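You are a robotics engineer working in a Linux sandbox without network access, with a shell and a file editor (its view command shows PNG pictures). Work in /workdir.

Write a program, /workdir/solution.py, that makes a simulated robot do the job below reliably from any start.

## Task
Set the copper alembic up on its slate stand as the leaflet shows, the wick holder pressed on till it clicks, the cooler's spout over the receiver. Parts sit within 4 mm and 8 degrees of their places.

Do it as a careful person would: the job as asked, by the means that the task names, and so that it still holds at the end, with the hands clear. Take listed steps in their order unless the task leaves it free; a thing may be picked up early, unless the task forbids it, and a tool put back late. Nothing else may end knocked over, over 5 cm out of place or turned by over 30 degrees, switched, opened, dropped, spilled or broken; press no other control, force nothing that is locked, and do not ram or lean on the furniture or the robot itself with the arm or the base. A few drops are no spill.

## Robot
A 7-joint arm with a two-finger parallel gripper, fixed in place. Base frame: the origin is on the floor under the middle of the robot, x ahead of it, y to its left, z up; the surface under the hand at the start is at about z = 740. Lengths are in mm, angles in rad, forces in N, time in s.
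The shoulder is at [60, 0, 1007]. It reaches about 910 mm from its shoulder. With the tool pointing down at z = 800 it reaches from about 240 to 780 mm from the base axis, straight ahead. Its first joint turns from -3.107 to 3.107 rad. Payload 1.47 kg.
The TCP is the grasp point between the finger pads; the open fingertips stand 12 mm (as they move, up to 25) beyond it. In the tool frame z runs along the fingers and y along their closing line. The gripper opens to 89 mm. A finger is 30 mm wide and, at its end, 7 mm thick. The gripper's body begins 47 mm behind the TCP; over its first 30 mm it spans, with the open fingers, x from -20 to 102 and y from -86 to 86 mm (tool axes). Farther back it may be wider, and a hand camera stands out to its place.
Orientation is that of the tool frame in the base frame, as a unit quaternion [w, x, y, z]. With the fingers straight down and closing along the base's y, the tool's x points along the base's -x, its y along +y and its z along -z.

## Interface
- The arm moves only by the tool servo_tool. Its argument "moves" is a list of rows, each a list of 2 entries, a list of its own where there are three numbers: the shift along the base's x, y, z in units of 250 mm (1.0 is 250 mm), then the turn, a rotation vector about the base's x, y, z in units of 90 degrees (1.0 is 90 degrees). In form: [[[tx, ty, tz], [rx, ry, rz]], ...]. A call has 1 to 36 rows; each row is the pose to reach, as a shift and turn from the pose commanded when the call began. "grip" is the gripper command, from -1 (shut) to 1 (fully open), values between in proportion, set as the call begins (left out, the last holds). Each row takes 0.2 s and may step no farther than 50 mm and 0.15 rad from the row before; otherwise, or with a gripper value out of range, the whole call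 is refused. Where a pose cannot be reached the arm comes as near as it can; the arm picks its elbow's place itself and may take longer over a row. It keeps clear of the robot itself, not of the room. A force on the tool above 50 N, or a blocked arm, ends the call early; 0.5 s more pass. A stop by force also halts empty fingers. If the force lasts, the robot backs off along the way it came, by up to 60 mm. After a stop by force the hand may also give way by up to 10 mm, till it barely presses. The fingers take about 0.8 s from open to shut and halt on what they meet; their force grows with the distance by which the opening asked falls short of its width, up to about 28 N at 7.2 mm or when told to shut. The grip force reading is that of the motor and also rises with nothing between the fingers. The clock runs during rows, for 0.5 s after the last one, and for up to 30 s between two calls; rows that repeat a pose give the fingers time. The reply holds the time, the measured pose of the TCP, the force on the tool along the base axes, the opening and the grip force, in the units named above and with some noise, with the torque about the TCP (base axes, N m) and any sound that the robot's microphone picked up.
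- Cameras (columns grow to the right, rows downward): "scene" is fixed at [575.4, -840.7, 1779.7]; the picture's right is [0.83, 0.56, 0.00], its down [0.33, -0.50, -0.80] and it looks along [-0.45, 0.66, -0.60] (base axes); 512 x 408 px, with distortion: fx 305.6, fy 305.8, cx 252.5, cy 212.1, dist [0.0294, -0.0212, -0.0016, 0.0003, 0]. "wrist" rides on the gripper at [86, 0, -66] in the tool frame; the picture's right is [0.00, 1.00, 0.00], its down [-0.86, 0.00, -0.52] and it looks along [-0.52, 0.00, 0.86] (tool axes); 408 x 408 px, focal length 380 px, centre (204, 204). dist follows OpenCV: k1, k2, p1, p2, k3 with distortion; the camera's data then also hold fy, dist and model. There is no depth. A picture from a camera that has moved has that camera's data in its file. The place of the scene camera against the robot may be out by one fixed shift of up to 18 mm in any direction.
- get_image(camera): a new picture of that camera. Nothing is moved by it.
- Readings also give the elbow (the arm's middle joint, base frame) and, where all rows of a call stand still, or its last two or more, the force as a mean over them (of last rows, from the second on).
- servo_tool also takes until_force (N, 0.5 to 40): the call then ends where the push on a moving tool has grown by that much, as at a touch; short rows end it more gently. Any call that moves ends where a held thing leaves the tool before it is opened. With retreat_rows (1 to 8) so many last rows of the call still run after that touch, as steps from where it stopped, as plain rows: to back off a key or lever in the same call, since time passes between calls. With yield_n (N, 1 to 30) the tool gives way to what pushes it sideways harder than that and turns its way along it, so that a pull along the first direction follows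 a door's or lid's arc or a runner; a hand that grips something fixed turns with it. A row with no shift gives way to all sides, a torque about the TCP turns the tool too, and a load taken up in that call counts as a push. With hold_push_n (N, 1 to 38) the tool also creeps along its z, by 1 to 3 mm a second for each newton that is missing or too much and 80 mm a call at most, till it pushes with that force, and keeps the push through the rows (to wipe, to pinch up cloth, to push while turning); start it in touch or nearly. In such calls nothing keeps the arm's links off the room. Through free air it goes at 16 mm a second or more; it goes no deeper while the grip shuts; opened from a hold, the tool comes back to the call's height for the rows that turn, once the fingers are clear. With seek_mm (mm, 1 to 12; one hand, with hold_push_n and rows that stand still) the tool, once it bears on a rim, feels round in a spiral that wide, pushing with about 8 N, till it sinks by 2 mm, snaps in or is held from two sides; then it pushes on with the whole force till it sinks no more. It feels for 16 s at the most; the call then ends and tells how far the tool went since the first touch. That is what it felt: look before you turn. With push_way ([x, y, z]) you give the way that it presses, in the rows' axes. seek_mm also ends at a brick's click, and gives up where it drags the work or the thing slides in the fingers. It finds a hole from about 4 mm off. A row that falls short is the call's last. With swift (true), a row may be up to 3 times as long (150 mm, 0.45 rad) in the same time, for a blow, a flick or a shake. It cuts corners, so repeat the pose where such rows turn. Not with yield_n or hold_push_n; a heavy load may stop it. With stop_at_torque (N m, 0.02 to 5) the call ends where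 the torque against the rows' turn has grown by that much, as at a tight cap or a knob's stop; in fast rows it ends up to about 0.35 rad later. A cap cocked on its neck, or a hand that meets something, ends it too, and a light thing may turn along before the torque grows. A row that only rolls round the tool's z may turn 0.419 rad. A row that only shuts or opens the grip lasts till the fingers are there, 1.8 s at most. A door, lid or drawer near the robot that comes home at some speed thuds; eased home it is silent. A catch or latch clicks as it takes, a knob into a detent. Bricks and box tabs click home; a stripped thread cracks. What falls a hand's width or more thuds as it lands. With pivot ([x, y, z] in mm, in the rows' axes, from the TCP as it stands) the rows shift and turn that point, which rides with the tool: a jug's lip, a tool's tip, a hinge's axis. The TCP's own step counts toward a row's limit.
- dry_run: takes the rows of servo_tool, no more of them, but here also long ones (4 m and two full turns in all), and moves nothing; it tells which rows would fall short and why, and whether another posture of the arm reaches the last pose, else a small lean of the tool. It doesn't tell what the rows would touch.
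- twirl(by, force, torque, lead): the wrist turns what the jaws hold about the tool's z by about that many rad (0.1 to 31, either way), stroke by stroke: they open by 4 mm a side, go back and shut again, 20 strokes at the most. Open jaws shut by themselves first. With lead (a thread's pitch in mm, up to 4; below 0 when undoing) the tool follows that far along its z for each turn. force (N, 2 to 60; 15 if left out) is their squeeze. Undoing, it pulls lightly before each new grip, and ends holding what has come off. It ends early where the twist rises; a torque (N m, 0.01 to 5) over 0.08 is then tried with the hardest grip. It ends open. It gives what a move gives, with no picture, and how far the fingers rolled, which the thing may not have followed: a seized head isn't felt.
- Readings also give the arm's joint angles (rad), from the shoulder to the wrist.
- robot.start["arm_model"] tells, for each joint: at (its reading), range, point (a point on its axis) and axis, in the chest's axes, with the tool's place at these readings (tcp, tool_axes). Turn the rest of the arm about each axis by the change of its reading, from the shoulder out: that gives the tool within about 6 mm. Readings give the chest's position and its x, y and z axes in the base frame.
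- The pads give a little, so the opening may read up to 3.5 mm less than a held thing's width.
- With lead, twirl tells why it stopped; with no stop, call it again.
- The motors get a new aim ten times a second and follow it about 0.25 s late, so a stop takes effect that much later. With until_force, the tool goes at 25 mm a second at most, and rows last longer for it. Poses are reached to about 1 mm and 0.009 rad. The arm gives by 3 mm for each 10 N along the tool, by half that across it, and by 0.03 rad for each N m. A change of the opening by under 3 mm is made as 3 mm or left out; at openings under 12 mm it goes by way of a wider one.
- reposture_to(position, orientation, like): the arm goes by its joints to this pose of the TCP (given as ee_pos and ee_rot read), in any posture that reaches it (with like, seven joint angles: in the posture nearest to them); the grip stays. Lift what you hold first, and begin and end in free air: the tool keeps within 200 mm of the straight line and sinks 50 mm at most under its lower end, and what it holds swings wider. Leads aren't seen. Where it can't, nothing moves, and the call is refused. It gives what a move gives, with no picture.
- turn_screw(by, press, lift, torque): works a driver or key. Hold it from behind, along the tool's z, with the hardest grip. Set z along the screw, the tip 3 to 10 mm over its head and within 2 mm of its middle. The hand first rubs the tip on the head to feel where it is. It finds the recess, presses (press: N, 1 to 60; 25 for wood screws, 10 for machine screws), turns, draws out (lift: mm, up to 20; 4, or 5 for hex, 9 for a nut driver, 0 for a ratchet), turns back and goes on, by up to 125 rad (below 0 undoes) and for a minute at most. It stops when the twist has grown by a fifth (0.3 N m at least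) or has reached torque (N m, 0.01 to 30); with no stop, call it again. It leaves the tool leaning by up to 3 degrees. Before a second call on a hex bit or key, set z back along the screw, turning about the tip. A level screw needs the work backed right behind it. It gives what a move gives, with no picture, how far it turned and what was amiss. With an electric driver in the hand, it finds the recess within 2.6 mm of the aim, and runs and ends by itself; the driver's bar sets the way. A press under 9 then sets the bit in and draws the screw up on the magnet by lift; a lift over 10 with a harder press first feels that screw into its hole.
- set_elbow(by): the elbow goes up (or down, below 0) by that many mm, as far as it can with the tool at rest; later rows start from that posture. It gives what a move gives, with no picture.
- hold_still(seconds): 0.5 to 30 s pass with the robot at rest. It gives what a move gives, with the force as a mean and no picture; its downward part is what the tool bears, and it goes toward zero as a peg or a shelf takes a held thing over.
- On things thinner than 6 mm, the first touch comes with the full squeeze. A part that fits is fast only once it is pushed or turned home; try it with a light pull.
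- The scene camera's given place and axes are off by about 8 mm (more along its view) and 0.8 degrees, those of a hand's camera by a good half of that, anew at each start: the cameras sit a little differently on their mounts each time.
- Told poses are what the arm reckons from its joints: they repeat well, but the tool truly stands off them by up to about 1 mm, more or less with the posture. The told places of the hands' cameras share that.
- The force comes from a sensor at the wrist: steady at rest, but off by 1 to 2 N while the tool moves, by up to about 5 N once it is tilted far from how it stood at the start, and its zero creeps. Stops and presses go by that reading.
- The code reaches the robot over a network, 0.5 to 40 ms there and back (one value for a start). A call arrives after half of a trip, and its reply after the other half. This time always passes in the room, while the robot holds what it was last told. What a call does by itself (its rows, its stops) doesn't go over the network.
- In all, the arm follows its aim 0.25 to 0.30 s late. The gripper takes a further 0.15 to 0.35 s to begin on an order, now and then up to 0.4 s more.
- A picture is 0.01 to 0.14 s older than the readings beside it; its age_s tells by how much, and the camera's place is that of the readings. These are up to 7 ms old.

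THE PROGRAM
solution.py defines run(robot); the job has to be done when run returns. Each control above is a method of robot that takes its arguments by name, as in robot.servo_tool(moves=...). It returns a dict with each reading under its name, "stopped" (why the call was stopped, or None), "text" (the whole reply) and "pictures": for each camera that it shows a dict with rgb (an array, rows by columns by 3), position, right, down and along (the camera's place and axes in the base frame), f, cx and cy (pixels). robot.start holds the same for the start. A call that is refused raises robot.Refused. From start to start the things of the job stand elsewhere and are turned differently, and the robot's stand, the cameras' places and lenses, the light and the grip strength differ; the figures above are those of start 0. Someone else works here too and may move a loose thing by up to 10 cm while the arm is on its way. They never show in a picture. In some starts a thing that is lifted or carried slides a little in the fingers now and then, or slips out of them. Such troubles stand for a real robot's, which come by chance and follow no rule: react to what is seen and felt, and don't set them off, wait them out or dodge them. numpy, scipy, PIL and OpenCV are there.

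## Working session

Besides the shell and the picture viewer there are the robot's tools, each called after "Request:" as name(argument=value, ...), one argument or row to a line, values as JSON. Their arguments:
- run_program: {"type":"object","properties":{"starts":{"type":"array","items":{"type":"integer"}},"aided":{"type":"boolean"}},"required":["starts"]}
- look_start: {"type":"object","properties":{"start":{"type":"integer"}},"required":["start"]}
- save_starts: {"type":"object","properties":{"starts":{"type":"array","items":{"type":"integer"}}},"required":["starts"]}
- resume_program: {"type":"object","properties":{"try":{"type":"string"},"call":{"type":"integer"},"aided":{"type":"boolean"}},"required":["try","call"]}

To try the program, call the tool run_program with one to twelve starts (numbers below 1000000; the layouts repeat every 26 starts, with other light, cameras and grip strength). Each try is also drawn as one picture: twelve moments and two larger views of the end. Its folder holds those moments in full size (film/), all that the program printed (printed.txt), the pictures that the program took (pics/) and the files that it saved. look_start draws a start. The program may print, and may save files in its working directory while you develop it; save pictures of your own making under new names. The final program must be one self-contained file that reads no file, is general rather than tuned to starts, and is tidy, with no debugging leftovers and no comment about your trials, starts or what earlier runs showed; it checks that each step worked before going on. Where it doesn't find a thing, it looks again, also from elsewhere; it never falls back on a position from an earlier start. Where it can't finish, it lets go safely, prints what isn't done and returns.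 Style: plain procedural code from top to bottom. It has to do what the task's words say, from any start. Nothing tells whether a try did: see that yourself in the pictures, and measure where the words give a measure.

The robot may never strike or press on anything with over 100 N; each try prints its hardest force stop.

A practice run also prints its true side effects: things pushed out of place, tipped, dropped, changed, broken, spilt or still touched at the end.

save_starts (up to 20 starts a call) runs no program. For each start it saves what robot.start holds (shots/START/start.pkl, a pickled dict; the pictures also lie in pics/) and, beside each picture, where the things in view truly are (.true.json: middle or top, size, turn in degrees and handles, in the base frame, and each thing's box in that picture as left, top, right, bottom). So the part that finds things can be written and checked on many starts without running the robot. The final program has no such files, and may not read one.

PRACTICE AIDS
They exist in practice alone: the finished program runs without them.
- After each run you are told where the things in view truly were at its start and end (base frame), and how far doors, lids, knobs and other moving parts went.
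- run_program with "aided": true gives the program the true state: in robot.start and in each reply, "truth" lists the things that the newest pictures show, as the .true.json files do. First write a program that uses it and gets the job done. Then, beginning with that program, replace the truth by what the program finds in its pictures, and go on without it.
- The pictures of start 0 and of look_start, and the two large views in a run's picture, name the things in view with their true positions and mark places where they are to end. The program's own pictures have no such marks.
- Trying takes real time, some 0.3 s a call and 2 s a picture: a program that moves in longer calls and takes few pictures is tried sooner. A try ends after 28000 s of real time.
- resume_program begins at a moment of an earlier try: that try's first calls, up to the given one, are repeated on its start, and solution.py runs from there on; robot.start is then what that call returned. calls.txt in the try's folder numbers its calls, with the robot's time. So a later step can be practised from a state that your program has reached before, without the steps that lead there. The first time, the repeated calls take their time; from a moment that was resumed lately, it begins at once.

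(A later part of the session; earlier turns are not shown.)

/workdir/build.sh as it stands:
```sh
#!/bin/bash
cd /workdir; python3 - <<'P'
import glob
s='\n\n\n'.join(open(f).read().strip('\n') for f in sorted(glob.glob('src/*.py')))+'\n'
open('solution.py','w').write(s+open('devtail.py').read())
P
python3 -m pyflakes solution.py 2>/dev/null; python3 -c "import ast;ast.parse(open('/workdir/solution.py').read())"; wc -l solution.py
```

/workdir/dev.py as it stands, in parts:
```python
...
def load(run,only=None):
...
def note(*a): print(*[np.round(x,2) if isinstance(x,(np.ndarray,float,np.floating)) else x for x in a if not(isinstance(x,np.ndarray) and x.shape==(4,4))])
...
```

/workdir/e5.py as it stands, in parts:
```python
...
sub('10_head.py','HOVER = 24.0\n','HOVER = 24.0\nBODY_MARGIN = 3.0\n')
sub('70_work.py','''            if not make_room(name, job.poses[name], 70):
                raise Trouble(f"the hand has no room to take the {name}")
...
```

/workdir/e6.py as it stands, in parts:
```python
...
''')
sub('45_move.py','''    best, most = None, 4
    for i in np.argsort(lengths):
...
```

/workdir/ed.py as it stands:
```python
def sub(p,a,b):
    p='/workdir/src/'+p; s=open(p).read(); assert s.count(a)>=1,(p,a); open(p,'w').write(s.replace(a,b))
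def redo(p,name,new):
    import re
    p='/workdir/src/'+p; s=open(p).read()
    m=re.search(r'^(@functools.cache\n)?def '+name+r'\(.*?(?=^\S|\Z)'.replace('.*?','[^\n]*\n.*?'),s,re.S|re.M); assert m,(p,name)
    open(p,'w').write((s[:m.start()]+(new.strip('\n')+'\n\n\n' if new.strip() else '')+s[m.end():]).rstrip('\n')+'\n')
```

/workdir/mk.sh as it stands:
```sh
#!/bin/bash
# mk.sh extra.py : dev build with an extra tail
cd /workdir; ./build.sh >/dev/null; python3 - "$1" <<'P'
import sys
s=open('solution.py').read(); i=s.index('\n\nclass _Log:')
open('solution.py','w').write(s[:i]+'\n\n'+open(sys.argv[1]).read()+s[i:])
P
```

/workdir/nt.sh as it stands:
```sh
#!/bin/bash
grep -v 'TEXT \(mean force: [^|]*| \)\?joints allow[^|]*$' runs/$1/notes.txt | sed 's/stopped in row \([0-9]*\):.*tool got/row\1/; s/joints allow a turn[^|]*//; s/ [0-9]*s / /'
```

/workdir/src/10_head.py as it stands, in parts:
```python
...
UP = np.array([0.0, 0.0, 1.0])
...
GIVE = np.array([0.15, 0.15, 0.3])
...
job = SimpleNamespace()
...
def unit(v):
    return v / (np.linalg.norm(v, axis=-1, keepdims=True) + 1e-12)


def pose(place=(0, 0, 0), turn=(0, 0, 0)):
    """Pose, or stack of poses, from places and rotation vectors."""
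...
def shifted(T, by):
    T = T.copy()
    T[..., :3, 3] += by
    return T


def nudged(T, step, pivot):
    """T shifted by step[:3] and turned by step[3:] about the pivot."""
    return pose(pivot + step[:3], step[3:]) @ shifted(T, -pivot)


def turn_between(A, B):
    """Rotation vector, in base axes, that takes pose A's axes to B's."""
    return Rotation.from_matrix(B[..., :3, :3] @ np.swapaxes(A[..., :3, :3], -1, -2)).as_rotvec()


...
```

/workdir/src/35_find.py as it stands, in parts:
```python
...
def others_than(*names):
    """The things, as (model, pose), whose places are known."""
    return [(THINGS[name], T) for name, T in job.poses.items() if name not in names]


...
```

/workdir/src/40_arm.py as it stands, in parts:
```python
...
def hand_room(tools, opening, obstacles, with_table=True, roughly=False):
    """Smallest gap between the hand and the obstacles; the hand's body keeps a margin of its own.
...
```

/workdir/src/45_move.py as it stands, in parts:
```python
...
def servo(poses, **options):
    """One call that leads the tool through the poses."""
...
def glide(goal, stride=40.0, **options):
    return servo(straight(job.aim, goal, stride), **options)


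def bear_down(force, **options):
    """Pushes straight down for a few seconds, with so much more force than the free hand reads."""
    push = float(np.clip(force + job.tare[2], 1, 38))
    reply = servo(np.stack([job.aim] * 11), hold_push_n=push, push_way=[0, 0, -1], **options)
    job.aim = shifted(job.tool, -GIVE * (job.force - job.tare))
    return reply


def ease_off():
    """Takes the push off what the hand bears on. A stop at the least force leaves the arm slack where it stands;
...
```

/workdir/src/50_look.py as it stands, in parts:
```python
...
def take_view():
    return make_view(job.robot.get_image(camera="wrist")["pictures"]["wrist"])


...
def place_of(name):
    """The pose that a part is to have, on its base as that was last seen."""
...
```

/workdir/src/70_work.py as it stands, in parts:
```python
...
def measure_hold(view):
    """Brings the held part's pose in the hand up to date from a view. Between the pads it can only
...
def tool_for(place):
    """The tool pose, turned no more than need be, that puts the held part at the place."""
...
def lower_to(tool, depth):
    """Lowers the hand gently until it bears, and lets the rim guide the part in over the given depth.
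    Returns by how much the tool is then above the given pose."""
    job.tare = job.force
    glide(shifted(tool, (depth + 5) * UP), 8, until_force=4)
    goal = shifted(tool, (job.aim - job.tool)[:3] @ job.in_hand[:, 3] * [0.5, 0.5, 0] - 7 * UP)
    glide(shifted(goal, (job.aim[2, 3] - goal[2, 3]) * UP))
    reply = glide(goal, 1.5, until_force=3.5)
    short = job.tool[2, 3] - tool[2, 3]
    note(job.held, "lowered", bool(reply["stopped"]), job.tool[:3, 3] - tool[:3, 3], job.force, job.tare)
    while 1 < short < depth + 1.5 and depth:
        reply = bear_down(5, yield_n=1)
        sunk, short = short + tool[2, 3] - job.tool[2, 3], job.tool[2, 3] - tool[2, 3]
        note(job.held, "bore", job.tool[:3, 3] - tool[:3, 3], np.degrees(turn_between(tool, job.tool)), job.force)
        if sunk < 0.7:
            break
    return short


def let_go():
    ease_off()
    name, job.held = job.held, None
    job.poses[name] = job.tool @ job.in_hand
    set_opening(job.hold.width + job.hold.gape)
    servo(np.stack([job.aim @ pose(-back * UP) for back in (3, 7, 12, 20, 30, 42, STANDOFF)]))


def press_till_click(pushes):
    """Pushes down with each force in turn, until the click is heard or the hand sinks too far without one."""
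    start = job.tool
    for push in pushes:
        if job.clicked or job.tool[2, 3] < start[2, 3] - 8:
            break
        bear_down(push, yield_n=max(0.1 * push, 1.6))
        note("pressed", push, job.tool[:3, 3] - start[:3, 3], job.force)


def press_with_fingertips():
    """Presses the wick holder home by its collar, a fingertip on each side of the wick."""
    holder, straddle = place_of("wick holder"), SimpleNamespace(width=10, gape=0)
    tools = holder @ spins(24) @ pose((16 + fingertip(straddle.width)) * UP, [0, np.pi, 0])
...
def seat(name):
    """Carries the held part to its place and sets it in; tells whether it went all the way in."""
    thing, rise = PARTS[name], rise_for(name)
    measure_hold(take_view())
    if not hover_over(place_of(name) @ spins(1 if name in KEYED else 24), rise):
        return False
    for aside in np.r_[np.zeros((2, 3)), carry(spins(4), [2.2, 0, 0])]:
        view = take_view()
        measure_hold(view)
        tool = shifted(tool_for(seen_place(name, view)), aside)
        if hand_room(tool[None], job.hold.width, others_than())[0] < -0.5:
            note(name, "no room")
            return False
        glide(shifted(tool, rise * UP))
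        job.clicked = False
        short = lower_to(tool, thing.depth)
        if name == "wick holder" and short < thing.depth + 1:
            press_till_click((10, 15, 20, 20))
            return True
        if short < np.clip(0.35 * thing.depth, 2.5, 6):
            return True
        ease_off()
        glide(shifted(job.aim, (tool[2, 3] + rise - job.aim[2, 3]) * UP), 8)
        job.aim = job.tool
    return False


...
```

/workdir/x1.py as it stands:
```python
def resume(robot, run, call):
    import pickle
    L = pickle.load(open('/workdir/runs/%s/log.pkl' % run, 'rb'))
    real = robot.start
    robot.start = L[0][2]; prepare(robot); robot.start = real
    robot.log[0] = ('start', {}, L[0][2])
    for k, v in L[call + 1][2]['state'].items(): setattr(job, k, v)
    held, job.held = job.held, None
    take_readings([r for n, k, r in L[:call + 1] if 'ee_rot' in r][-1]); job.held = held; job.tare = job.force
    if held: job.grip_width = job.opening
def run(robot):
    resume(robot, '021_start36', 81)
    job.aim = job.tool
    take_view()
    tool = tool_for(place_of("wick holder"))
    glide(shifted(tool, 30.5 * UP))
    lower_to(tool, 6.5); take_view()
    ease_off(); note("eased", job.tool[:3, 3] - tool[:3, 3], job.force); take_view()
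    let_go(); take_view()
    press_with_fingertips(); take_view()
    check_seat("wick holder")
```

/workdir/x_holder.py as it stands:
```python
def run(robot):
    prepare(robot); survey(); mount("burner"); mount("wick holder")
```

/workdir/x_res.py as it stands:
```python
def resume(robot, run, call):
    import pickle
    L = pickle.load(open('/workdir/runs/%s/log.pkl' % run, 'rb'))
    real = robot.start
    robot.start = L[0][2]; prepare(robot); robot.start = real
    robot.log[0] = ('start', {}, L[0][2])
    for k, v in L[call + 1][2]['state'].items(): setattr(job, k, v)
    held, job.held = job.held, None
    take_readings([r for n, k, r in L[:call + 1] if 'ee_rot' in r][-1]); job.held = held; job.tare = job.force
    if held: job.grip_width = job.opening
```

View /workdir/v/a.png

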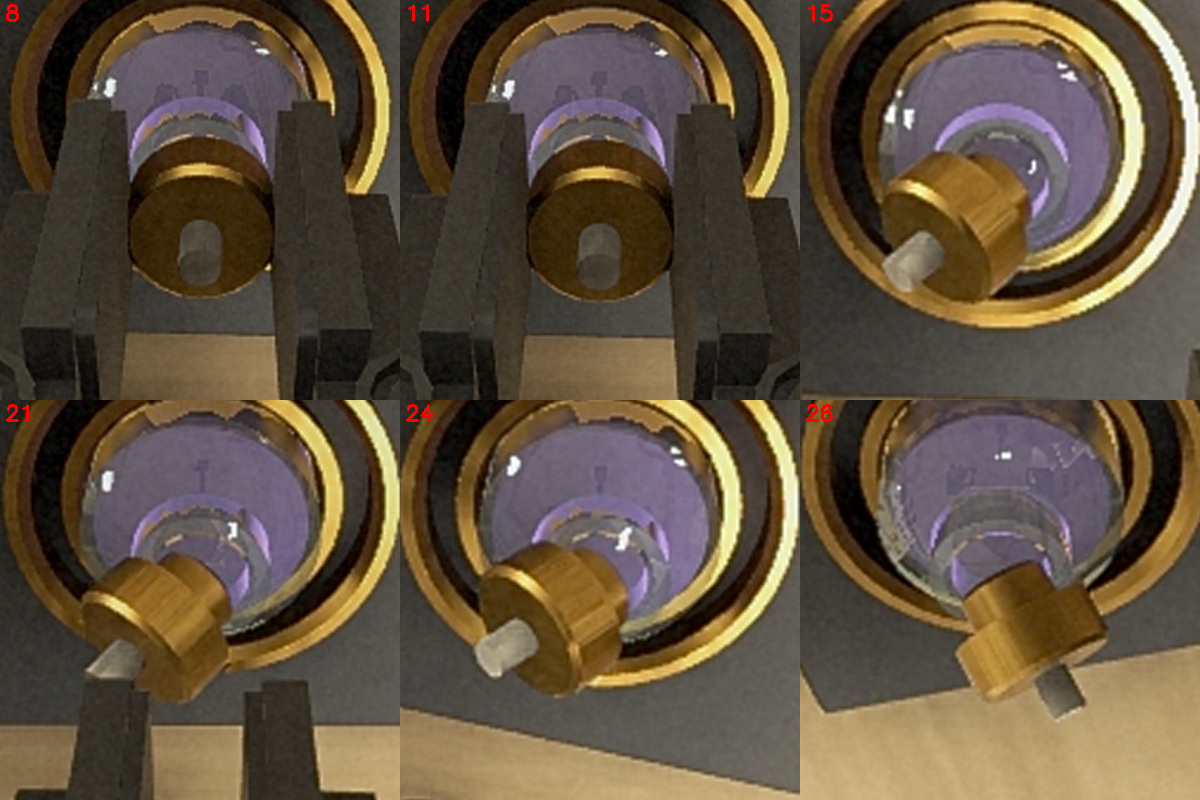

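```bash
cd /workdir && cat x_res.py > x1.py; cat >> x1.py <<'E'
def run(robot):
    resume(robot, '021_start36', 81)
    job.aim = job.tool
    take_view()
    tool = tool_for(place_of("wick holder"))
    glide(shifted(tool, 30.5 * UP))
    lower_to(tool, 6.5)
    for push in (12, 18, 22, 25, 28, 31, 34, 38):
        r = bear_down(push, yield_n=max(0.1 * push, 1.6)); note("pressed", push, job.tool[:3, 3] - tool[:3, 3], job.force, r['moment'], r['grasp_force'], job.opening); measure_hold(take_view())
        if job.clicked or job.tool[2, 3] < tool[2, 3] - 4: break
    ease_off(); note("eased", job.tool[:3, 3] - tool[:3, 3], job.force); take_view()
    let_go(); take_view()
E
./mk.sh x1.py
```

```text
(no output)
```

Request:
resume_program(
  try="021_start36",
  call=81,
  aided=true,
)

```text
start 36: the program ran to its end; ended at 159 s after 22 calls; force stops 0; side effects: none; picture: runs/025_start36/film.png
truly, at the start (base frame, mm): glass spirit burner middle [344.0, 291.0, 768.0], turned 133.0 degrees; slotted iron stove middle [261.0, 410.0, 784.0], turned -45.0 degrees; round copper boiler middle [256.0, 561.0, 793.0], turned -104.0 degrees; copper herb column middle [143.0, 436.0, 774.0], turned -102.0 degrees; packed herb insert middle [484.0, 513.0, 778.0], turned 168.0 degrees; copper onion dome middle [236.0, 749.0, 763.0], turned -155.0 degrees; blue banded receiver middle [382.0, 246.0, 777.0], turned -138.0 degrees; spouted copper cooler middle [698.0, 254.0, 789.0], turned -53.0 degrees; copper cooling coil middle [657.0, 12.0, 792.0], turned -164.0 degrees; swan neck pipe middle [544.0, 410.0, 817.0], turned -45.0 degrees; slate alembic stand middle [474.0, 347.0, 801.0], turned -45.0 degrees; alembic parts board middle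 [467.0, 340.0, 789.0], turned -45.0 degrees
truly, at the end (base frame, mm): glass spirit burner middle [414.0, 407.0, 786.0], turned 164.0 degrees; slotted iron stove middle [262.0, 410.0, 784.0], turned -45.0 degrees; round copper boiler middle [257.0, 561.0, 793.0], turned -104.0 degrees; copper herb column middle [143.0, 436.0, 774.0], turned -102.0 degrees; packed herb insert middle [484.0, 513.0, 778.0], turned 168.0 degrees; copper onion dome middle [236.0, 749.0, 763.0], turned -155.0 degrees; blue banded receiver middle [382.0, 246.0, 777.0], turned -138.0 degrees; spouted copper cooler middle [698.0, 254.0, 789.0], turned -53.0 degrees; copper cooling coil middle [657.0, 12.0, 792.0], turned -164.0 degrees; swan neck pipe middle [544.0, 410.0, 817.0], turned -45.0 degrees; brass wick holder middle [415.0, 407.0, 807.0], turned -105.0 degrees; slate alembic stand middle [474.0, 347.0, 801.0], turned -45.0 degrees; alembic parts board middle [467.0, 340.0, 789.0], turned -45.0 degrees; alembic leaflet middle [651.0, 623.0, 873.0], turned -38.0 degrees
```

```bash
cd /workdir && ./nt.sh 025_start36
```

```text
5 wick holder lowered True [0.03 0.21 7.7] [0.10 -0.30 1.30] [-0.10 0.00 0.00]
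6 wick holder bore [0.23 0.01 6.7] [0.02 -0.25 0.04] [-0.10 -0.60 4.80]
7 wick holder bore [0.23 0.01 6.7] [0.02 -0.25 0.04] [-0.10 -0.50 4.70]
8 pressed 12 [0.33 0.01 5.5] [0.20 -1.10 11.4] [-0.03 0.02 0.02] 28.0 22.0
9 wick holder in hand 0.48 [-0.10 0.02 -0.08] [0.00 -0.01 -0.00]
10 pressed 18 [0.23 0.01 5.3] [-1.20 -2.10 18.6] [-0.08 0.01 0.01] 27.6 22.0
11 wick holder in hand 0.47 [-0.03 -0.02 -0.01] [-0.00 -0.01 -0.00]
12 pressed 22 [-0.07 -0.09 5.0] [-1.00 -1.40 22.0] [-0.05 -0.02 0.01] 27.5 22.0
13 wick holder in hand 0.48 [-0.04 -0.01 -0.01] [-0.00 -0.02 -0.00]
14 TEXT heard: snap
14 pressed 25 [-0.27 0.31 -1.19] [-3.00 -2.30 26.0] [-0.08 0.08 0.02] 27.9 22.0
15 wick holder in hand 0.47 [-0.18 0.06 -0.15] [-0.00 -0.01 -0.00]
17 eased [-0.17 0.01 -0.99] [-0.60 -0.60 1.10]
```

```bash
cd /workdir && for f in runs/00*/notes.txt runs/01*/notes.txt; do o=$(grep -E " pressed |fingertips|snap" $f | sed -E 's/^[0-9]+ [0-9]+s //; s/pressed ([0-9]+) \[[^ ]+ [^ ]+ ([^]]+)\].*/\1:\2/; s/TEXT.*snap.*/SNAP/; s/fingertips \[[^ ]+ [^ ]+ ([^]]+)\].*/| tips \1/' | tr '\n' ' '); [ -n "$o" ] && echo "${f:5:11} $o" | cut -c1-170; done; python3 - <<'P'
import pickle,glob
out=[]
for f in sorted(glob.glob('runs/0[12]*/log.pkl')):
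    try: L=pickle.load(open(f,'rb'))
    except Exception: continue
    g=[r['grasp_force'] for n,k,r in L if r.get('state',{}).get('held') and 'grasp_force' in r]
    if g: out.append('%s:%.0f'%(f.split('start')[1].split('/')[0],sorted(g)[len(g)//2]))
print(sorted(set(out)))
P
```

```text
011_start9/ pressed 12 -1.30 [-0.10 -1.40 11.6] clock: 356.3|ee_pos: [520.2, 372.4, 829.9]|ee_rot: [-0.003, 0.958, 0.287, 0.012]|wrist_force: [-0.1, -1.4, 11.6]|mean forc
012_start0/ 10:-0.22 SNAP 16:-2.82 
012_start25 10:-0.12 SNAP 16:-3.22 
012_start9/ 10:-0.58 SNAP 16:-3.88 
014_start9/ 10:-1.50 SNAP 16:-5.5 
015_start0/ 10:-1.70 16:-2.60 SNAP 22:-7.0 
015_start25 10:-0.90 SNAP 16:-5.9 
015_start9/ 10:-1.50 SNAP 16:-5.8 
016_start1/ 10:-0.70 16:-0.90 SNAP 22:-6.3 
016_start14 10:-0.70 16:-1.00 22:-6.3 | tips 2.57 SNAP 10:-1.90 
016_start2/ 10:-0.70 16:-0.90 22:-1.50 28:-8.3 | tips 6.4 
016_start21 10:-2.10 SNAP 16:-6.0 
016_start5/ 10:-1.90 SNAP 16:-5.7 
016_start8/ 10:-0.70 16:-2.70 SNAP 22:-6.9 
019_start1/ 10:-1.80 SNAP 15:-6.1 
019_start2/ 10:-0.80 15:-2.10 20:-3.10 20:-3.20 | tips 6.7 10:-0.90 16:-2.40 SNAP 22:-6.7 
019_start21 10:-0.80 SNAP 15:-6.0 
019_start24 10:-0.60 15:-2.30 SNAP 20:-6.5 
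019_start6/ 10:-1.50 SNAP 15:-5.5 
019_start7/ 10:-0.70 15:-1.30 20:-2.80 20:-3.00 | tips 5.5 10:-0.40 16:-0.80 22:-1.90 SNAP 28:-5.2 
['0:28', '14:28', '1:28', '21:28', '24:28', '25:28', '29:28', '2:28', '30:28', '36:28', '37:28', '38:28', '39:28', '41:28', '5:28', '6:28', '7:28', '8:28', '9:28']grep: runs/00*/notes.txt: No such file or directory
```

```bash
cd /workdir && cat x_res.py > x1.py; cat >> x1.py <<'E'
def twist(force, angles):
    axis = (job.tool @ job.in_hand)[:3, 3]
    rows = np.stack([nudged(job.aim, np.r_[0, 0, 0, 0, 0, a], axis) for a in angles])
    servo(rows, hold_push_n=float(force + job.tare[2]), push_way=[0, 0, -1], yield_n=1)
    job.aim = shifted(job.tool, -GIVE * (job.force - job.tare))
def run(robot):
    resume(robot, '021_start36', 81)
    job.aim = job.tool
    take_view()
    tool0 = tool_for(place_of("wick holder"))
    for aside in ((0, 0), (0.7, -0.7), (-0.7, 0.7), (0.7, 0.7), (-0.7, -0.7)):
        tool = shifted(tool0, np.r_[aside, 0])
        glide(shifted(tool, 20 * UP)); lower_to(tool, 6.5)
        twist(6, 0.14 * np.sin(np.arange(1, 19) / 16 * 2 * np.pi).clip(-1, 1) * (np.arange(18) < 16)); note("twisted", job.tool[:3, 3] - tool0[:3, 3], job.force)
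        r = bear_down(14, yield_n=1.6); note("pressed", job.tool[:3, 3] - tool0[:3, 3], job.force)
        ease_off(); note("eased", job.tool[:3, 3] - tool0[:3, 3], job.force)
        glide(shifted(job.aim, 15 * UP), 3); measure_hold(take_view())
E
./mk.sh x1.py
```

```text
(no output)
```

Request:
resume_program(
  try="021_start36",
  call=81,
  aided=true,
)

```text
start 36: the program ran to its end; ended at 220 s after 57 calls; force stops 0; side effects: alembic wick is still touched; picture: runs/026_start36/film.png
truly, at the start (base frame, mm): glass spirit burner middle [344.0, 291.0, 768.0], turned 133.0 degrees; slotted iron stove middle [261.0, 410.0, 784.0], turned -45.0 degrees; round copper boiler middle [256.0, 561.0, 793.0], turned -104.0 degrees; copper herb column middle [143.0, 436.0, 774.0], turned -102.0 degrees; packed herb insert middle [484.0, 513.0, 778.0], turned 168.0 degrees; copper onion dome middle [236.0, 749.0, 763.0], turned -155.0 degrees; blue banded receiver middle [382.0, 246.0, 777.0], turned -138.0 degrees; spouted copper cooler middle [698.0, 254.0, 789.0], turned -53.0 degrees; copper cooling coil middle [657.0, 12.0, 792.0], turned -164.0 degrees; swan neck pipe middle [544.0, 410.0, 817.0], turned -45.0 degrees; slate alembic stand middle [474.0, 347.0, 801.0], turned -45.0 degrees; alembic parts board middle [467.0, 340.0, 789.0], turned -45.0 degrees
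truly, at the end (base frame, mm): glass spirit burner middle [414.0, 407.0, 786.0], turned 165.0 degrees; slotted iron stove middle [262.0, 410.0, 784.0], turned -45.0 degrees; round copper boiler middle [257.0, 561.0, 793.0], turned -104.0 degrees; copper herb column middle [143.0, 435.0, 774.0], turned -102.0 degrees; packed herb insert middle [484.0, 513.0, 778.0], turned 168.0 degrees; copper onion dome middle [236.0, 749.0, 763.0], turned -155.0 degrees; blue banded receiver middle [382.0, 246.0, 777.0], turned -138.0 degrees; spouted copper cooler middle [698.0, 254.0, 789.0], turned -53.0 degrees; copper cooling coil middle [657.0, 12.0, 792.0], turned -164.0 degrees; swan neck pipe middle [544.0, 410.0, 817.0], turned -45.0 degrees; brass wick holder middle [413.0, 405.0, 827.0], turned -105.0 degrees; slate alembic stand middle [474.0, 347.0, 801.0], turned -45.0 degrees; alembic parts board middle [467.0, 340.0, 789.0], turned -45.0 degrees; alembic leaflet middle [651.0, 623.0, 873.0], turned -38.0 degrees
```

```bash
cd /workdir && ./nt.sh 026_start36
```

```text
5 wick holder lowered True [0.03 0.11 7.7] [0.10 0.00 1.10] [0.10 -0.10 -0.10]
6 wick holder bore [0.23 -0.09 6.7] [0.17 -0.31 0.04] [-0.30 -0.50 4.70]
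7 wick holder bore [0.33 0.01 6.7] [0.17 -0.31 0.04] [-0.40 -0.50 4.70]
8 twisted [0.33 0.31 6.1] [-0.90 -0.70 6.3]
9 pressed [0.33 0.21 5.6] [-0.50 -1.20 13.0]
11 eased [0.43 0.01 6.7] [-0.90 -0.50 3.20]
13 wick holder in hand 0.47 [-0.08 -0.04 -0.04] [0.00 -0.01 0.00]
17 wick holder lowered True [0.13 0.21 6.2] [-0.30 0.00 0.40] [-0.10 -0.10 -0.10]
18 wick holder bore [0.03 0.71 6.2] [-0.10 -0.30 0.13] [-0.90 -0.60 4.50]
19 twisted [0.63 -0.19 6.1] [0.30 -0.30 5.6]
20 pressed [0.53 -0.09 5.8] [-1.10 -1.70 14.3]
22 eased [0.53 0.01 6.6] [-1.10 -0.60 3.20]
24 wick holder in hand 0.47 [-0.09 0.04 -0.04] [-0.00 -0.00 -0.00]
28 wick holder lowered True [0.33 -0.29 7.3] [-0.40 -0.80 1.10] [-0.30 -0.30 -0.20]
29 wick holder bore [0.53 -0.19 6.4] [0.34 -0.10 -0.08] [-0.60 -0.70 4.80]
30 wick holder bore [0.63 -0.19 6.4] [0.34 -0.10 -0.08] [-0.60 -0.80 4.70]
31 twisted [-0.07 0.61 5.9] [-0.70 -1.10 6.4]
32 pressed [-0.27 0.41 5.3] [0.20 -1.00 13.7]
34 eased [0.03 0.41 6.6] [-0.80 -1.10 3.50]
36 wick holder in hand 0.48 [-0.11 -0.01 -0.05] [0.00 -0.00 0.00]
40 wick holder lowered True [-0.07 0.21 8.0] [-0.40 -1.10 1.10] [0.20 -0.20 0.20]
41 twisted [0.73 0.61 5.7] [-0.20 -1.10 6.4]
42 pressed [0.73 0.31 5.3] [-1.00 -1.10 13.9]
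44 eased [0.83 0.21 6.5] [-0.80 -1.30 3.00]
46 wick holder in hand 0.46 [-0.12 -0.01 -0.06] [0.00 -0.01 0.00]
50 wick holder lowered True [0.43 1.11 7.1] [-0.10 0.60 1.10] [0.00 0.00 0.20]
51 wick holder bore [0.13 1.31 6.5] [0.26 -0.27 0.16] [-0.30 0.30 5.0]
52 twisted [-0.17 0.41 5.8] [-0.20 -0.80 6.9]
53 pressed [0.13 0.41 5.0] [-1.10 -0.60 13.5]
55 eased [-0.27 -0.39 6.6] [1.40 1.70 3.50]
57 wick holder in hand 0.48 [0.00 0.01 0.06] [0.00 0.01 -0.00]
```

```bash
cd /workdir && python3 - <<'P'
import pickle
for run in ('025_start36','024_start36'):
    L=pickle.load(open(f'runs/{run}/log.pkl','rb')); last=None
    for i,(n,k,r) in enumerate(L):
        if 'ee_pos' in r: last=r
        if n=='get_image':
            t={x['name'].split()[-1]:x for x in r['truth']}
            if i==1 and run[2]=='5': print(t['holder'])
            print(run,i,last['ee_pos'],last['wrist_force'][2],[{a:b for a,b in t[w].items() if a in('top','middle','centre','size','position','at')} for w in('holder','burner') if w in t])
P
```

```text
{'name': 'brass wick holder', 'centre': [414.0, 407.0, 837.0], 'size': [22.0, 22.0, 23.0], 'yaw': -106.0, 'tilt': 0, 'foot_top_z': [825.0, 848.0]}
025_start36 1 [414.1, 157.7, 1063.6] 0.0 [{'centre': [414.0, 407.0, 837.0], 'size': [22.0, 22.0, 23.0]}, {'centre': [414.0, 407.0, 786.0], 'size': [40.0, 40.0, 32.0]}]
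025_start36 9 [415.1, 407.1, 833.2] 11.4 [{'centre': [415.0, 407.0, 812.0], 'size': [22.0, 22.0, 23.0]}, {'centre': [414.0, 408.0, 786.0], 'size': [40.0, 40.0, 32.0]}]
025_start36 11 [415.0, 407.1, 833.0] 18.6 [{'centre': [415.0, 407.0, 812.0], 'size': [22.0, 22.0, 23.0]}, {'centre': [414.0, 408.0, 786.0], 'size': [40.0, 40.0, 32.0]}]
025_start36 13 [414.7, 407.0, 832.7] 22.0 [{'centre': [415.0, 407.0, 812.0], 'size': [22.0, 22.0, 23.0]}, {'centre': [414.0, 408.0, 786.0], 'size': [40.0, 40.0, 32.0]}]
025_start36 15 [414.5, 407.4, 826.5] 26.0 [{'centre': [415.0, 407.0, 806.0], 'size': [22.0, 22.0, 23.0]}, {'centre': [414.0, 408.0, 786.0], 'size': [40.0, 40.0, 32.0]}]
025_start36 18 [414.6, 407.1, 826.7] 1.1 [{'centre': [415.0, 407.0, 806.0], 'size': [22.0, 22.0, 23.0]}, {'centre': [414.0, 407.0, 786.0], 'size': [40.0, 40.0, 32.0]}]
025_start36 22 [406.4, 399.1, 880.0] 0.0 [{'centre': [415.0, 407.0, 807.0], 'size': [22.0, 22.0, 23.0]}, {'centre': [414.0, 407.0, 786.0], 'size': [40.0, 40.0, 32.0]}]
024_start36 1 [414.1, 157.7, 1063.6] 0.0 [{'centre': [414.0, 407.0, 837.0], 'size': [22.0, 22.0, 23.0]}, {'centre': [414.0, 407.0, 786.0], 'size': [40.0, 40.0, 32.0]}]
024_start36 8 [415.0, 407.1, 834.4] 4.7 [{'centre': [415.0, 407.0, 813.0], 'size': [22.0, 22.0, 23.0]}, {'centre': [414.0, 407.0, 786.0], 'size': [40.0, 40.0, 32.0]}]
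024_start36 11 [414.7, 407.0, 835.1] 2.4 [{'centre': [415.0, 407.0, 814.0], 'size': [22.0, 22.0, 23.0]}, {'centre': [414.0, 407.0, 786.0], 'size': [40.0, 40.0, 32.0]}]
024_start36 15 [407.0, 398.4, 888.7] 0.3 [{'centre': [406.0, 409.0, 811.0], 'size': [22.0, 22.0, 23.0]}, {'centre': [414.0, 407.0, 786.0], 'size': [40.0, 40.0, 32.0]}]
024_start36 21 [414.4, 406.9, 870.0] 0.2 [{'centre': [407.0, 410.0, 811.0], 'size': [22.0, 22.0, 23.0]}, {'centre': [414.0, 407.0, 786.0], 'size': [40.0, 40.0, 32.0]}]
024_start36 24 [412.7, 406.4, 886.8] 0.1 [{'centre': [407.0, 410.0, 811.0], 'size': [22.0, 22.0, 23.0]}, {'centre': [414.0, 407.0, 786.0], 'size': [40.0, 40.0, 32.0]}]
024_start36 26 [421.6, 395.7, 885.1] 0.1 [{'centre': [407.0, 410.0, 811.0], 'size': [22.0, 22.0, 23.0]}, {'centre': [414.0, 407.0, 786.0], 'size': [40.0, 40.0, 32.0]}]
```

```bash
cd /workdir && cat x_res.py > x1.py; cat >> x1.py <<'E'
def run(robot):
    resume(robot, '021_start36', 81)
    job.aim = job.tool
    tool0 = tool_for(place_of("wick holder"))
    X, Y = unit(tool0[:3, 0] * [1, 1, 0]), tool0[:3, 1]
    for a, b in ((0, 0), (-1, 0), (-2, 0), (-3, 0), (1, 0), (2, 0), (3, 0), (0, 1), (0, 2), (0, 3), (0, -1), (0, -2), (0, -3)):
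        tool = shifted(tool0, a * X + b * Y)
        glide(shifted(tool, 11 * UP), 5); f0 = job.force
        glide(shifted(tool, -3 * UP), 0.7, until_force=2.5)
        d = job.tool[:3, 3] - tool0[:3, 3]; note(a, b, "touch", d @ X, d @ Y, d[2], job.force - f0)
        glide(shifted(job.aim, 6 * UP), 3)
    measure_hold(take_view())
E
./mk.sh x1.py
```

```text
(no output)
```

Request:
resume_program(
  try="021_start36",
  call=81,
  aided=true,
)

```text
start 36: the program ran to its end; ended at 184 s after 40 calls; force stops 0; side effects: alembic wick is still touched; picture: runs/027_start36/film.png
truly, at the start (base frame, mm): glass spirit burner middle [344.0, 291.0, 768.0], turned 133.0 degrees; slotted iron stove middle [261.0, 410.0, 784.0], turned -45.0 degrees; round copper boiler middle [256.0, 561.0, 793.0], turned -104.0 degrees; copper herb column middle [143.0, 436.0, 774.0], turned -102.0 degrees; packed herb insert middle [484.0, 513.0, 778.0], turned 168.0 degrees; copper onion dome middle [236.0, 749.0, 763.0], turned -155.0 degrees; blue banded receiver middle [382.0, 246.0, 777.0], turned -138.0 degrees; spouted copper cooler middle [698.0, 254.0, 789.0], turned -53.0 degrees; copper cooling coil middle [657.0, 12.0, 792.0], turned -164.0 degrees; swan neck pipe middle [544.0, 410.0, 817.0], turned -45.0 degrees; slate alembic stand middle [474.0, 347.0, 801.0], turned -45.0 degrees; alembic parts board middle [467.0, 340.0, 789.0], turned -45.0 degrees
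truly, at the end (base frame, mm): glass spirit burner middle [414.0, 406.0, 786.0], turned 164.0 degrees; slotted iron stove middle [261.0, 410.0, 784.0], turned -45.0 degrees; round copper boiler middle [256.0, 561.0, 793.0], turned -104.0 degrees; copper herb column middle [143.0, 435.0, 774.0], turned -102.0 degrees; packed herb insert middle [484.0, 513.0, 778.0], turned 168.0 degrees; copper onion dome middle [236.0, 749.0, 763.0], turned -155.0 degrees; blue banded receiver middle [382.0, 246.0, 777.0], turned -138.0 degrees; spouted copper cooler middle [698.0, 254.0, 789.0], turned -53.0 degrees; copper cooling coil middle [657.0, 12.0, 792.0], turned -164.0 degrees; swan neck pipe middle [544.0, 410.0, 817.0], turned -45.0 degrees; brass wick holder middle [412.0, 409.0, 820.0], turned -104.0 degrees; slate alembic stand middle [474.0, 347.0, 801.0], turned -45.0 degrees; alembic parts board middle [467.0, 340.0, 789.0], turned -45.0 degrees; alembic leaflet middle [651.0, 623.0, 873.0], turned -38.0 degrees
```

```bash
cd /workdir && ./nt.sh 027_start36
```

```text
2 0 0 touch 0.31 -0.01 7.9 [-0.20 -0.60 0.90]
5 -1 0 touch -0.47 0.04 8.0 [-0.20 -0.50 0.90]
8 -2 0 touch -1.39 0.23 7.5 [0.20 -0.40 1.00]
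11 -3 0 touch -1.87 -0.42 7.6 [0.50 0.50 0.90]
14 1 0 touch 1.87 -0.26 7.2 [0.10 0.10 1.00]
17 2 0 touch 2.36 -0.17 7.2 [-0.10 0.20 0.70]
20 3 0 touch 3.43 -0.36 7.1 [0.00 0.20 0.90]
23 0 1 touch -0.15 1.26 6.1 [-0.40 -0.50 1.30]
26 0 2 touch 0.61 2.33 7.0 [-0.10 0.00 0.70]
29 0 3 touch 0.74 2.48 7.0 [-0.10 -0.30 0.50]
32 0 -1 touch 0.69 -1.20 6.2 [0.00 -0.30 0.30]
35 0 -2 touch 0.58 -2.34 6.8 [-0.20 -0.10 0.60]
38 0 -3 touch 0.46 -3.33 6.9 [-0.10 0.00 0.80]
40 wick holder in hand 0.47 [-0.25 0.07 -0.20] [-0.00 -0.01 -0.00]
```

```bash
cd /workdir && cat x_res.py > x1.py; cat >> x1.py <<'E'
def twist(force, angles):
    axis = (job.tool @ job.in_hand)[:3, 3]
    rows = np.stack([nudged(job.aim, np.r_[0, 0, 0, 0, 0, a], axis) for a in angles])
    servo(rows, hold_push_n=float(force + job.tare[2]), push_way=[0, 0, -1], yield_n=1.6)
    job.aim = shifted(job.tool, -GIVE * (job.force - job.tare))
def run(robot):
    resume(robot, '021_start36', 81)
    job.aim = job.tool
    tool0 = tool_for(place_of("wick holder"))
    X, Y = unit(tool0[:3, 0] * [1, 1, 0]), tool0[:3, 1]
    def say(*a):
        d = job.tool[:3, 3] - tool0[:3, 3]; f = job.force - job.tare; note(*a, [d @ X, d @ Y, d[2]], [f @ X, f @ Y, f[2]], np.degrees(turn_between(tool0, job.tool)) @ np.c_[X, Y, UP])
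    for a, b in ((0, 0), (0, 1), (0, -1), (1.2, 0), (-1.2, 0)):
        tool = shifted(tool0, a * X + b * Y)
        glide(shifted(tool, 11 * UP), 5); job.tare = job.force
        glide(shifted(tool, -3 * UP), 0.7, until_force=2.5); say(a, b, "touch")
        for push in (10, 18):
            bear_down(push, yield_n=1.6); say("pressed")
        twist(18, 0.14 * np.sin(np.arange(1, 19) / 16 * 2 * np.pi) * (np.arange(18) < 16)); say("twisted")
        if job.clicked: break
        ease_off(); say("eased")
        glide(shifted(job.aim, 8 * UP), 1); say("up")
    measure_hold(take_view())
E
./mk.sh x1.py
```

```text
(no output)
```

Request:
resume_program(
  try="021_start36",
  call=81,
  aided=true,
)

```text
start 36: the program ran to its end; ended at 145 s after 6 calls; force stops 0; side effects: alembic wick is still touched; picture: runs/028_start36/film.png
truly, at the start (base frame, mm): glass spirit burner middle [344.0, 291.0, 768.0], turned 133.0 degrees; slotted iron stove middle [261.0, 410.0, 784.0], turned -45.0 degrees; round copper boiler middle [256.0, 561.0, 793.0], turned -104.0 degrees; copper herb column middle [143.0, 436.0, 774.0], turned -102.0 degrees; packed herb insert middle [484.0, 513.0, 778.0], turned 168.0 degrees; copper onion dome middle [236.0, 749.0, 763.0], turned -155.0 degrees; blue banded receiver middle [382.0, 246.0, 777.0], turned -138.0 degrees; spouted copper cooler middle [698.0, 254.0, 789.0], turned -53.0 degrees; copper cooling coil middle [657.0, 12.0, 792.0], turned -164.0 degrees; swan neck pipe middle [544.0, 410.0, 817.0], turned -45.0 degrees; slate alembic stand middle [474.0, 347.0, 801.0], turned -45.0 degrees; alembic parts board middle [467.0, 340.0, 789.0], turned -45.0 degrees
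truly, at the end (base frame, mm): glass spirit burner middle [414.0, 407.0, 786.0], turned 166.0 degrees; slotted iron stove middle [261.0, 410.0, 784.0], turned -45.0 degrees; round copper boiler middle [256.0, 561.0, 793.0], turned -104.0 degrees; copper herb column middle [143.0, 436.0, 774.0], turned -102.0 degrees; packed herb insert middle [484.0, 513.0, 778.0], turned 168.0 degrees; copper onion dome middle [236.0, 749.0, 763.0], turned -155.0 degrees; blue banded receiver middle [382.0, 246.0, 777.0], turned -138.0 degrees; spouted copper cooler middle [698.0, 254.0, 789.0], turned -53.0 degrees; copper cooling coil middle [657.0, 12.0, 792.0], turned -164.0 degrees; swan neck pipe middle [544.0, 410.0, 817.0], turned -45.0 degrees; brass wick holder middle [415.0, 407.0, 806.0], turned -104.0 degrees; slate alembic stand middle [474.0, 347.0, 801.0], turned -45.0 degrees; alembic parts board middle [467.0, 340.0, 789.0], turned -45.0 degrees; alembic leaflet middle [651.0, 623.0, 873.0], turned -38.0 degrees
```

```bash
cd /workdir && ./nt.sh 028_start36
```

```text
2 0 0 touch [0.31 -0.01 7.9] [-0.50 0.20 0.80] [-0.07 -0.04 0.00]
3 pressed [0.02 0.27 5.8] [1.05 0.63 7.5] [-0.14 0.69 0.04]
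4 pressed [-0.12 0.13 5.5] [-1.00 0.19 17.6] [-0.17 1.06 0.08]
5 TEXT heard: snap
5 twisted [-0.13 0.43 -0.39] [-1.61 -0.61 18.4] [0.60 0.86 -0.51]
6 wick holder in hand 0.46 [-0.09 -0.05 -0.04] [-0.01 -0.00 -0.00]
```

```bash
cd /workdir && python3 - <<'P'
exec(open('ed.py').read())
redo('45_move.py','bear_down','''
def bear_down(force, by_way_of=(), **options):
    """Pushes straight down for a few seconds, with so much more force than the free hand reads; the tool
    meanwhile goes through the given poses and back."""
    push = float(np.clip(force + job.tare[2], 1, 38))
    rows = [*by_way_of] + [job.aim] * max(11 - len(by_way_of), 3)
    servo(np.stack(rows), hold_push_n=push, push_way=[0, 0, -1], **options)
    job.aim = shifted(job.tool, -GIVE * (job.force - job.tare))
''')
sub('70_work.py','reply = bear_down(5, yield_n=1)','bear_down(5, yield_n=1)')
redo('70_work.py','press_till_click','''
def press_till_click(pushes):
    """Pushes the wick holder down with each force in turn, until the click is heard or the hand sinks too far
    without one. Turning to and fro meanwhile, as far as there is room, keeps it from binding in the neck."""
    start, neck = job.tool, job.poses["burner"][:3, 3]
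    twists = pose(neck, 0.14 * np.sin(np.arange(16) * np.pi / 8)[:, None] * UP) @ pose(-neck)
    room = hand_room(shifted(twists @ start, -6 * UP), job.opening, others_than("burner", "wick holder"))
    for push in pushes:
        if job.clicked or job.tool[2, 3] < start[2, 3] - 8:
            break
        bear_down(push, twists[room > 0] @ job.aim, yield_n=max(0.1 * push, 1.6))
        note("pressed", push, job.tool[:3, 3] - start[:3, 3], job.force, (room > 0).sum())
''')
sub('70_work.py','press_till_click((10, 15, 20, 20))','press_till_click((10, 15, 19, 22))')
P
./mk.sh x_holder.py
```

```text
(no output)
```

Request:
run_program(
  starts=[37,39,30,2,7,41],
  aided=true,
)

```text
start 37: the program ran to its end; ended at 182 s after 107 calls; force stops 0; side effects: none; picture: runs/029_start37/film.png
truly, at the start (base frame, mm): glass spirit burner middle [463.0, 197.0, 763.0], turned 21.0 degrees; slotted iron stove middle [332.0, 410.0, 784.0], turned -45.0 degrees; round copper boiler middle [232.0, 467.0, 793.0], turned -65.0 degrees; copper herb column middle [322.0, 562.0, 781.0], turned 42.0 degrees; packed herb insert middle [512.0, 508.0, 778.0], turned -128.0 degrees; copper onion dome middle [384.0, 599.0, 785.0], turned -45.0 degrees; blue banded receiver middle [610.0, 114.0, 777.0], turned -28.0 degrees; spouted copper cooler middle [667.0, 16.0, 789.0], turned -128.0 degrees; copper cooling coil middle [745.0, 149.0, 804.0], turned 133.0 degrees; swan neck pipe middle [615.0, 410.0, 817.0], turned -45.0 degrees
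truly, at the end (base frame, mm): glass spirit burner middle [485.0, 408.0, 786.0], turned 35.0 degrees; slotted iron stove middle [332.0, 410.0, 784.0], turned -45.0 degrees; round copper boiler middle [232.0, 467.0, 793.0], turned -65.0 degrees; copper herb column middle [322.0, 562.0, 781.0], turned 42.0 degrees; packed herb insert middle [470.0, 562.0, 778.0], turned -131.0 degrees; copper onion dome middle [384.0, 599.0, 785.0], turned -45.0 degrees; blue banded receiver middle [610.0, 114.0, 777.0], turned -28.0 degrees; spouted copper cooler middle [667.0, 16.0, 789.0], turned -128.0 degrees; copper cooling coil middle [745.0, 150.0, 804.0], turned 133.0 degrees; swan neck pipe middle [615.0, 410.0, 817.0], turned -45.0 degrees; brass wick holder middle [485.0, 408.0, 806.0], turned 146.0 degrees; slate alembic stand middle [544.0, 347.0, 801.0], turned -45.0 degrees; alembic parts board middle [537.0, 340.0, 789.0], turned -45.0 degrees; alembic leaflet middle [782.0, 594.0, 873.0], turned -60.0 degrees

start 39: the program ran to its end; ended at 206 s after 114 calls; force stops 0; side effects: none; picture: runs/029_start39/film.png
truly, at the start (base frame, mm): glass spirit burner middle [386.0, 135.0, 764.0], turned 27.0 degrees; slotted iron stove middle [190.0, 349.0, 784.0], turned 50.0 degrees; round copper boiler middle [194.0, 508.0, 793.0], turned -118.0 degrees; copper herb column middle [262.0, 429.0, 781.0], turned -132.0 degrees; packed herb insert middle [404.0, 525.0, 778.0], turned 41.0 degrees; copper onion dome middle [394.0, 765.0, 763.0], turned 128.0 degrees; blue banded receiver middle [300.0, 260.0, 777.0], turned -60.0 degrees; spouted copper cooler middle [614.0, 175.0, 789.0], turned 164.0 degrees; copper cooling coil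 middle [684.0, 111.0, 804.0], turned 49.0 degrees; swan neck pipe middle [509.0, 375.0, 817.0], turned -45.0 degrees; brass wick holder middle [266.0, 315.0, 763.0], turned -31.0 degrees; slate alembic stand middle [438.0, 311.0, 801.0], turned -45.0 degrees; alembic parts board middle [431.0, 304.0, 789.0], turned -45.0 degrees; alembic leaflet middle [612.0, 579.0, 873.0], turned -42.0 degrees
truly, at the end (base frame, mm): glass spirit burner middle [379.0, 372.0, 786.0], turned 44.0 degrees; slotted iron stove middle [190.0, 349.0, 784.0], turned 50.0 degrees; round copper boiler middle [194.0, 508.0, 793.0], turned -118.0 degrees; copper herb column middle [262.0, 429.0, 781.0], turned -132.0 degrees; packed herb insert middle [404.0, 525.0, 778.0], turned 41.0 degrees; copper onion dome middle [394.0, 765.0, 763.0], turned 128.0 degrees; blue banded receiver middle [300.0, 260.0, 777.0], turned -60.0 degrees; spouted copper cooler middle [614.0, 175.0, 789.0], turned 164.0 degrees; copper cooling coil middle [684.0, 111.0, 804.0], turned 49.0 degrees; swan neck pipe middle [509.0, 375.0, 817.0], turned -45.0 degrees; brass wick holder middle [379.0, 372.0, 806.0], turned -24.0 degrees; slate alembic stand middle [438.0, 311.0, 801.0], turned -45.0 degrees; alembic parts board middle [431.0, 304.0, 789.0], turned -45.0 degrees; alembic leaflet middle [612.0, 579.0, 873.0], turned -42.0 degrees

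start 30: the program ran to its end; ended at 164 s after 100 calls; force stops 0; side effects: none; picture: runs/029_start30/film.png
truly, at the start (base frame, mm): glass spirit burner middle [219.0, 325.0, 768.0], turned 158.0 degrees; slotted iron stove middle [285.0, 492.0, 784.0], turned -76.0 degrees; round copper boiler middle [162.0, 423.0, 793.0], turned -90.0 degrees; copper herb column middle [328.0, 407.0, 781.0], turned -45.0 degrees; packed herb insert middle [385.0, 470.0, 778.0], turned -45.0 degrees; copper onion dome middle [237.0, 664.0, 762.0], turned 46.0 degrees; blue banded receiver middle [614.0, -51.0, 777.0], turned -110.0 degrees; spouted copper cooler middle [722.0, 187.0, 789.0], turned 99.0 degrees; copper cooling coil middle [666.0, 82.0, 804.0], turned -112.0 degrees; swan neck pipe middle [544.0, 340.0, 817.0], turned -45.0 degrees; brass wick holder middle [435.0, 442.0, 763.0], turned -137.0 degrees; slate alembic stand middle [474.0, 276.0, 801.0], turned -45.0 degrees; alembic parts board middle [467.0, 269.0, 789.0], turned -45.0 degrees
truly, at the end (base frame, mm): glass spirit burner middle [413.0, 335.0, 786.0], turned 145.0 degrees; slotted iron stove middle [285.0, 492.0, 784.0], turned -76.0 degrees; round copper boiler middle [162.0, 423.0, 793.0], turned -90.0 degrees; copper herb column middle [328.0, 407.0, 781.0], turned -45.0 degrees; packed herb insert middle [385.0, 470.0, 778.0], turned -45.0 degrees; copper onion dome middle [237.0, 664.0, 762.0], turned 46.0 degrees; blue banded receiver middle [614.0, -51.0, 777.0], turned -110.0 degrees; spouted copper cooler middle [722.0, 187.0, 789.0], turned 99.0 degrees; copper cooling coil middle [666.0, 82.0, 804.0], turned -112.0 degrees; swan neck pipe middle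 [544.0, 340.0, 817.0], turned -45.0 degrees; brass wick holder middle [413.0, 336.0, 806.0], turned 147.0 degrees; slate alembic stand middle [474.0, 276.0, 801.0], turned -45.0 degrees; alembic parts board middle [467.0, 269.0, 789.0], turned -45.0 degrees; alembic leaflet middle [725.0, 524.0, 873.0], turned -47.0 degrees

start 2: the program ran to its end; ended at 184 s after 113 calls; force stops 0; side effects: none; picture: runs/029_start2/film.png
truly, at the start (base frame, mm): glass spirit burner middle [278.0, 340.0, 768.0], turned 150.0 degrees; slotted iron stove middle [226.0, 446.0, 784.0], turned -45.0 degrees; round copper boiler middle [172.0, 534.0, 793.0], turned -144.0 degrees; copper herb column middle [340.0, 565.0, 781.0], turned 114.0 degrees; packed herb insert middle [428.0, 601.0, 771.0], turned -102.0 degrees; copper onion dome middle [276.0, 667.0, 785.0], turned -145.0 degrees; blue banded receiver middle [720.0, 362.0, 758.0], turned -44.0 degrees; spouted copper cooler middle [420.0, 212.0, 789.0], turned 28.0 degrees; copper cooling coil middle [611.0, 101.0, 804.0], turned -59.0 degrees; swan neck pipe middle [509.0, 446.0, 817.0], turned -45.0 degrees; brass wick holder middle [571.0, 224.0, 763.0], turned 153.0 degrees; slate alembic stand middle [438.0, 382.0, 801.0], turned -45.0 degrees; alembic parts board middle [431.0, 375.0, 789.0], turned -45.0 degrees
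truly, at the end (base frame, mm): glass spirit burner middle [378.0, 443.0, 786.0], turned 152.0 degrees; slotted iron stove middle [226.0, 446.0, 784.0], turned -45.0 degrees; round copper boiler middle [172.0, 534.0, 793.0], turned -144.0 degrees; copper herb column middle [340.0, 565.0, 781.0], turned 114.0 degrees; packed herb insert middle [428.0, 601.0, 771.0], turned -102.0 degrees; copper onion dome middle [276.0, 667.0, 785.0], turned -145.0 degrees; blue banded receiver middle [720.0, 362.0, 758.0], turned -44.0 degrees; spouted copper cooler middle [420.0, 212.0, 789.0], turned 28.0 degrees; copper cooling coil middle [611.0, 101.0, 804.0], turned -59.0 degrees; swan neck pipe middle [509.0, 446.0, 817.0], turned -45.0 degrees; brass wick holder middle [379.0, 444.0, 806.0], turned 171.0 degrees; slate alembic stand middle [438.0, 382.0, 801.0], turned -45.0 degrees; alembic parts board middle [431.0, 375.0, 789.0], turned -45.0 degrees; alembic leaflet middle [747.0, 554.0, 873.0], turned -51.0 degrees

start 7: the program ran to its end; ended at 199 s after 118 calls; force stops 0; side effects: none; picture: runs/029_start7/film.png
truly, at the start (base frame, mm): glass spirit burner middle [425.0, 96.0, 763.0], turned 144.0 degrees; slotted iron stove middle [297.0, 304.0, 784.0], turned -45.0 degrees; round copper boiler middle [238.0, 449.0, 793.0], turned 137.0 degrees; copper herb column middle [475.0, 504.0, 771.0], turned 86.0 degrees; packed herb insert middle [337.0, 473.0, 778.0], turned 83.0 degrees; copper onion dome middle [539.0, 484.0, 763.0], turned -70.0 degrees; blue banded receiver middle [701.0, 220.0, 777.0], turned -119.0 degrees; spouted copper cooler middle [587.0, -33.0, 789.0], turned -140.0 degrees; copper cooling coil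 middle [778.0, -98.0, 764.0], turned 134.0 degrees; swan neck pipe middle [580.0, 304.0, 817.0], turned -45.0 degrees; slate alembic stand middle [509.0, 241.0, 801.0], turned -45.0 degrees; alembic parts board middle [502.0, 234.0, 789.0], turned -45.0 degrees
truly, at the end (base frame, mm): glass spirit burner middle [450.0, 301.0, 786.0], turned 160.0 degrees; slotted iron stove middle [297.0, 304.0, 784.0], turned -45.0 degrees; round copper boiler middle [238.0, 449.0, 793.0], turned 137.0 degrees; copper herb column middle [475.0, 504.0, 771.0], turned 86.0 degrees; packed herb insert middle [337.0, 473.0, 778.0], turned 83.0 degrees; copper onion dome middle [539.0, 484.0, 763.0], turned -70.0 degrees; blue banded receiver middle [701.0, 220.0, 777.0], turned -119.0 degrees; spouted copper cooler middle [587.0, -33.0, 789.0], turned -140.0 degrees; copper cooling coil middle [778.0, -98.0, 764.0], turned 134.0 degrees; swan neck pipe middle [580.0, 304.0, 817.0], turned -45.0 degrees; brass wick holder middle [450.0, 302.0, 806.0], turned 122.0 degrees; slate alembic stand middle [509.0, 241.0, 801.0], turned -45.0 degrees; alembic parts board middle [502.0, 234.0, 789.0], turned -45.0 degrees; alembic leaflet middle [708.0, 482.0, 873.0], turned -49.0 degrees

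start 41: the program ran to its end; ended at 168 s after 101 calls; force stops 0; side effects: none; picture: runs/029_start41/film.png
truly, at the start (base frame, mm): glass spirit burner middle [374.0, 261.0, 768.0], turned -68.0 degrees; slotted iron stove middle [205.0, 381.0, 780.0], turned -119.0 degrees; round copper boiler middle [141.0, 555.0, 793.0], turned 121.0 degrees; copper herb column middle [323.0, 602.0, 781.0], turned 71.0 degrees; packed herb insert middle [255.0, 326.0, 771.0], turned 122.0 degrees; copper onion dome middle [267.0, 689.0, 785.0], turned -60.0 degrees; blue banded receiver middle [541.0, 131.0, 777.0], turned -94.0 degrees; spouted copper cooler middle [696.0, 295.0, 789.0], turned 16.0 degrees; copper cooling coil middle [727.0, 81.0, 764.0], turned 42.0 degrees; swan neck pipe middle [509.0, 445.0, 817.0], turned -45.0 degrees
truly, at the end (base frame, mm): glass spirit burner middle [379.0, 443.0, 786.0], turned -52.0 degrees; slotted iron stove middle [205.0, 381.0, 780.0], turned -119.0 degrees; round copper boiler middle [141.0, 555.0, 793.0], turned 121.0 degrees; copper herb column middle [323.0, 602.0, 781.0], turned 71.0 degrees; packed herb insert middle [255.0, 326.0, 771.0], turned 122.0 degrees; copper onion dome middle [267.0, 689.0, 785.0], turned -60.0 degrees; blue banded receiver middle [541.0, 131.0, 777.0], turned -94.0 degrees; spouted copper cooler middle [696.0, 295.0, 789.0], turned 16.0 degrees; copper cooling coil middle [727.0, 81.0, 764.0], turned 42.0 degrees; swan neck pipe middle [509.0, 446.0, 817.0], turned -45.0 degrees; brass wick holder middle [379.0, 443.0, 806.0], turned -77.0 degrees; slate alembic stand middle [438.0, 382.0, 801.0], turned -45.0 degrees; alembic parts board middle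 [431.0, 375.0, 789.0], turned -45.0 degrees; alembic leaflet middle [590.0, 689.0, 873.0], turned -25.0 degrees
```

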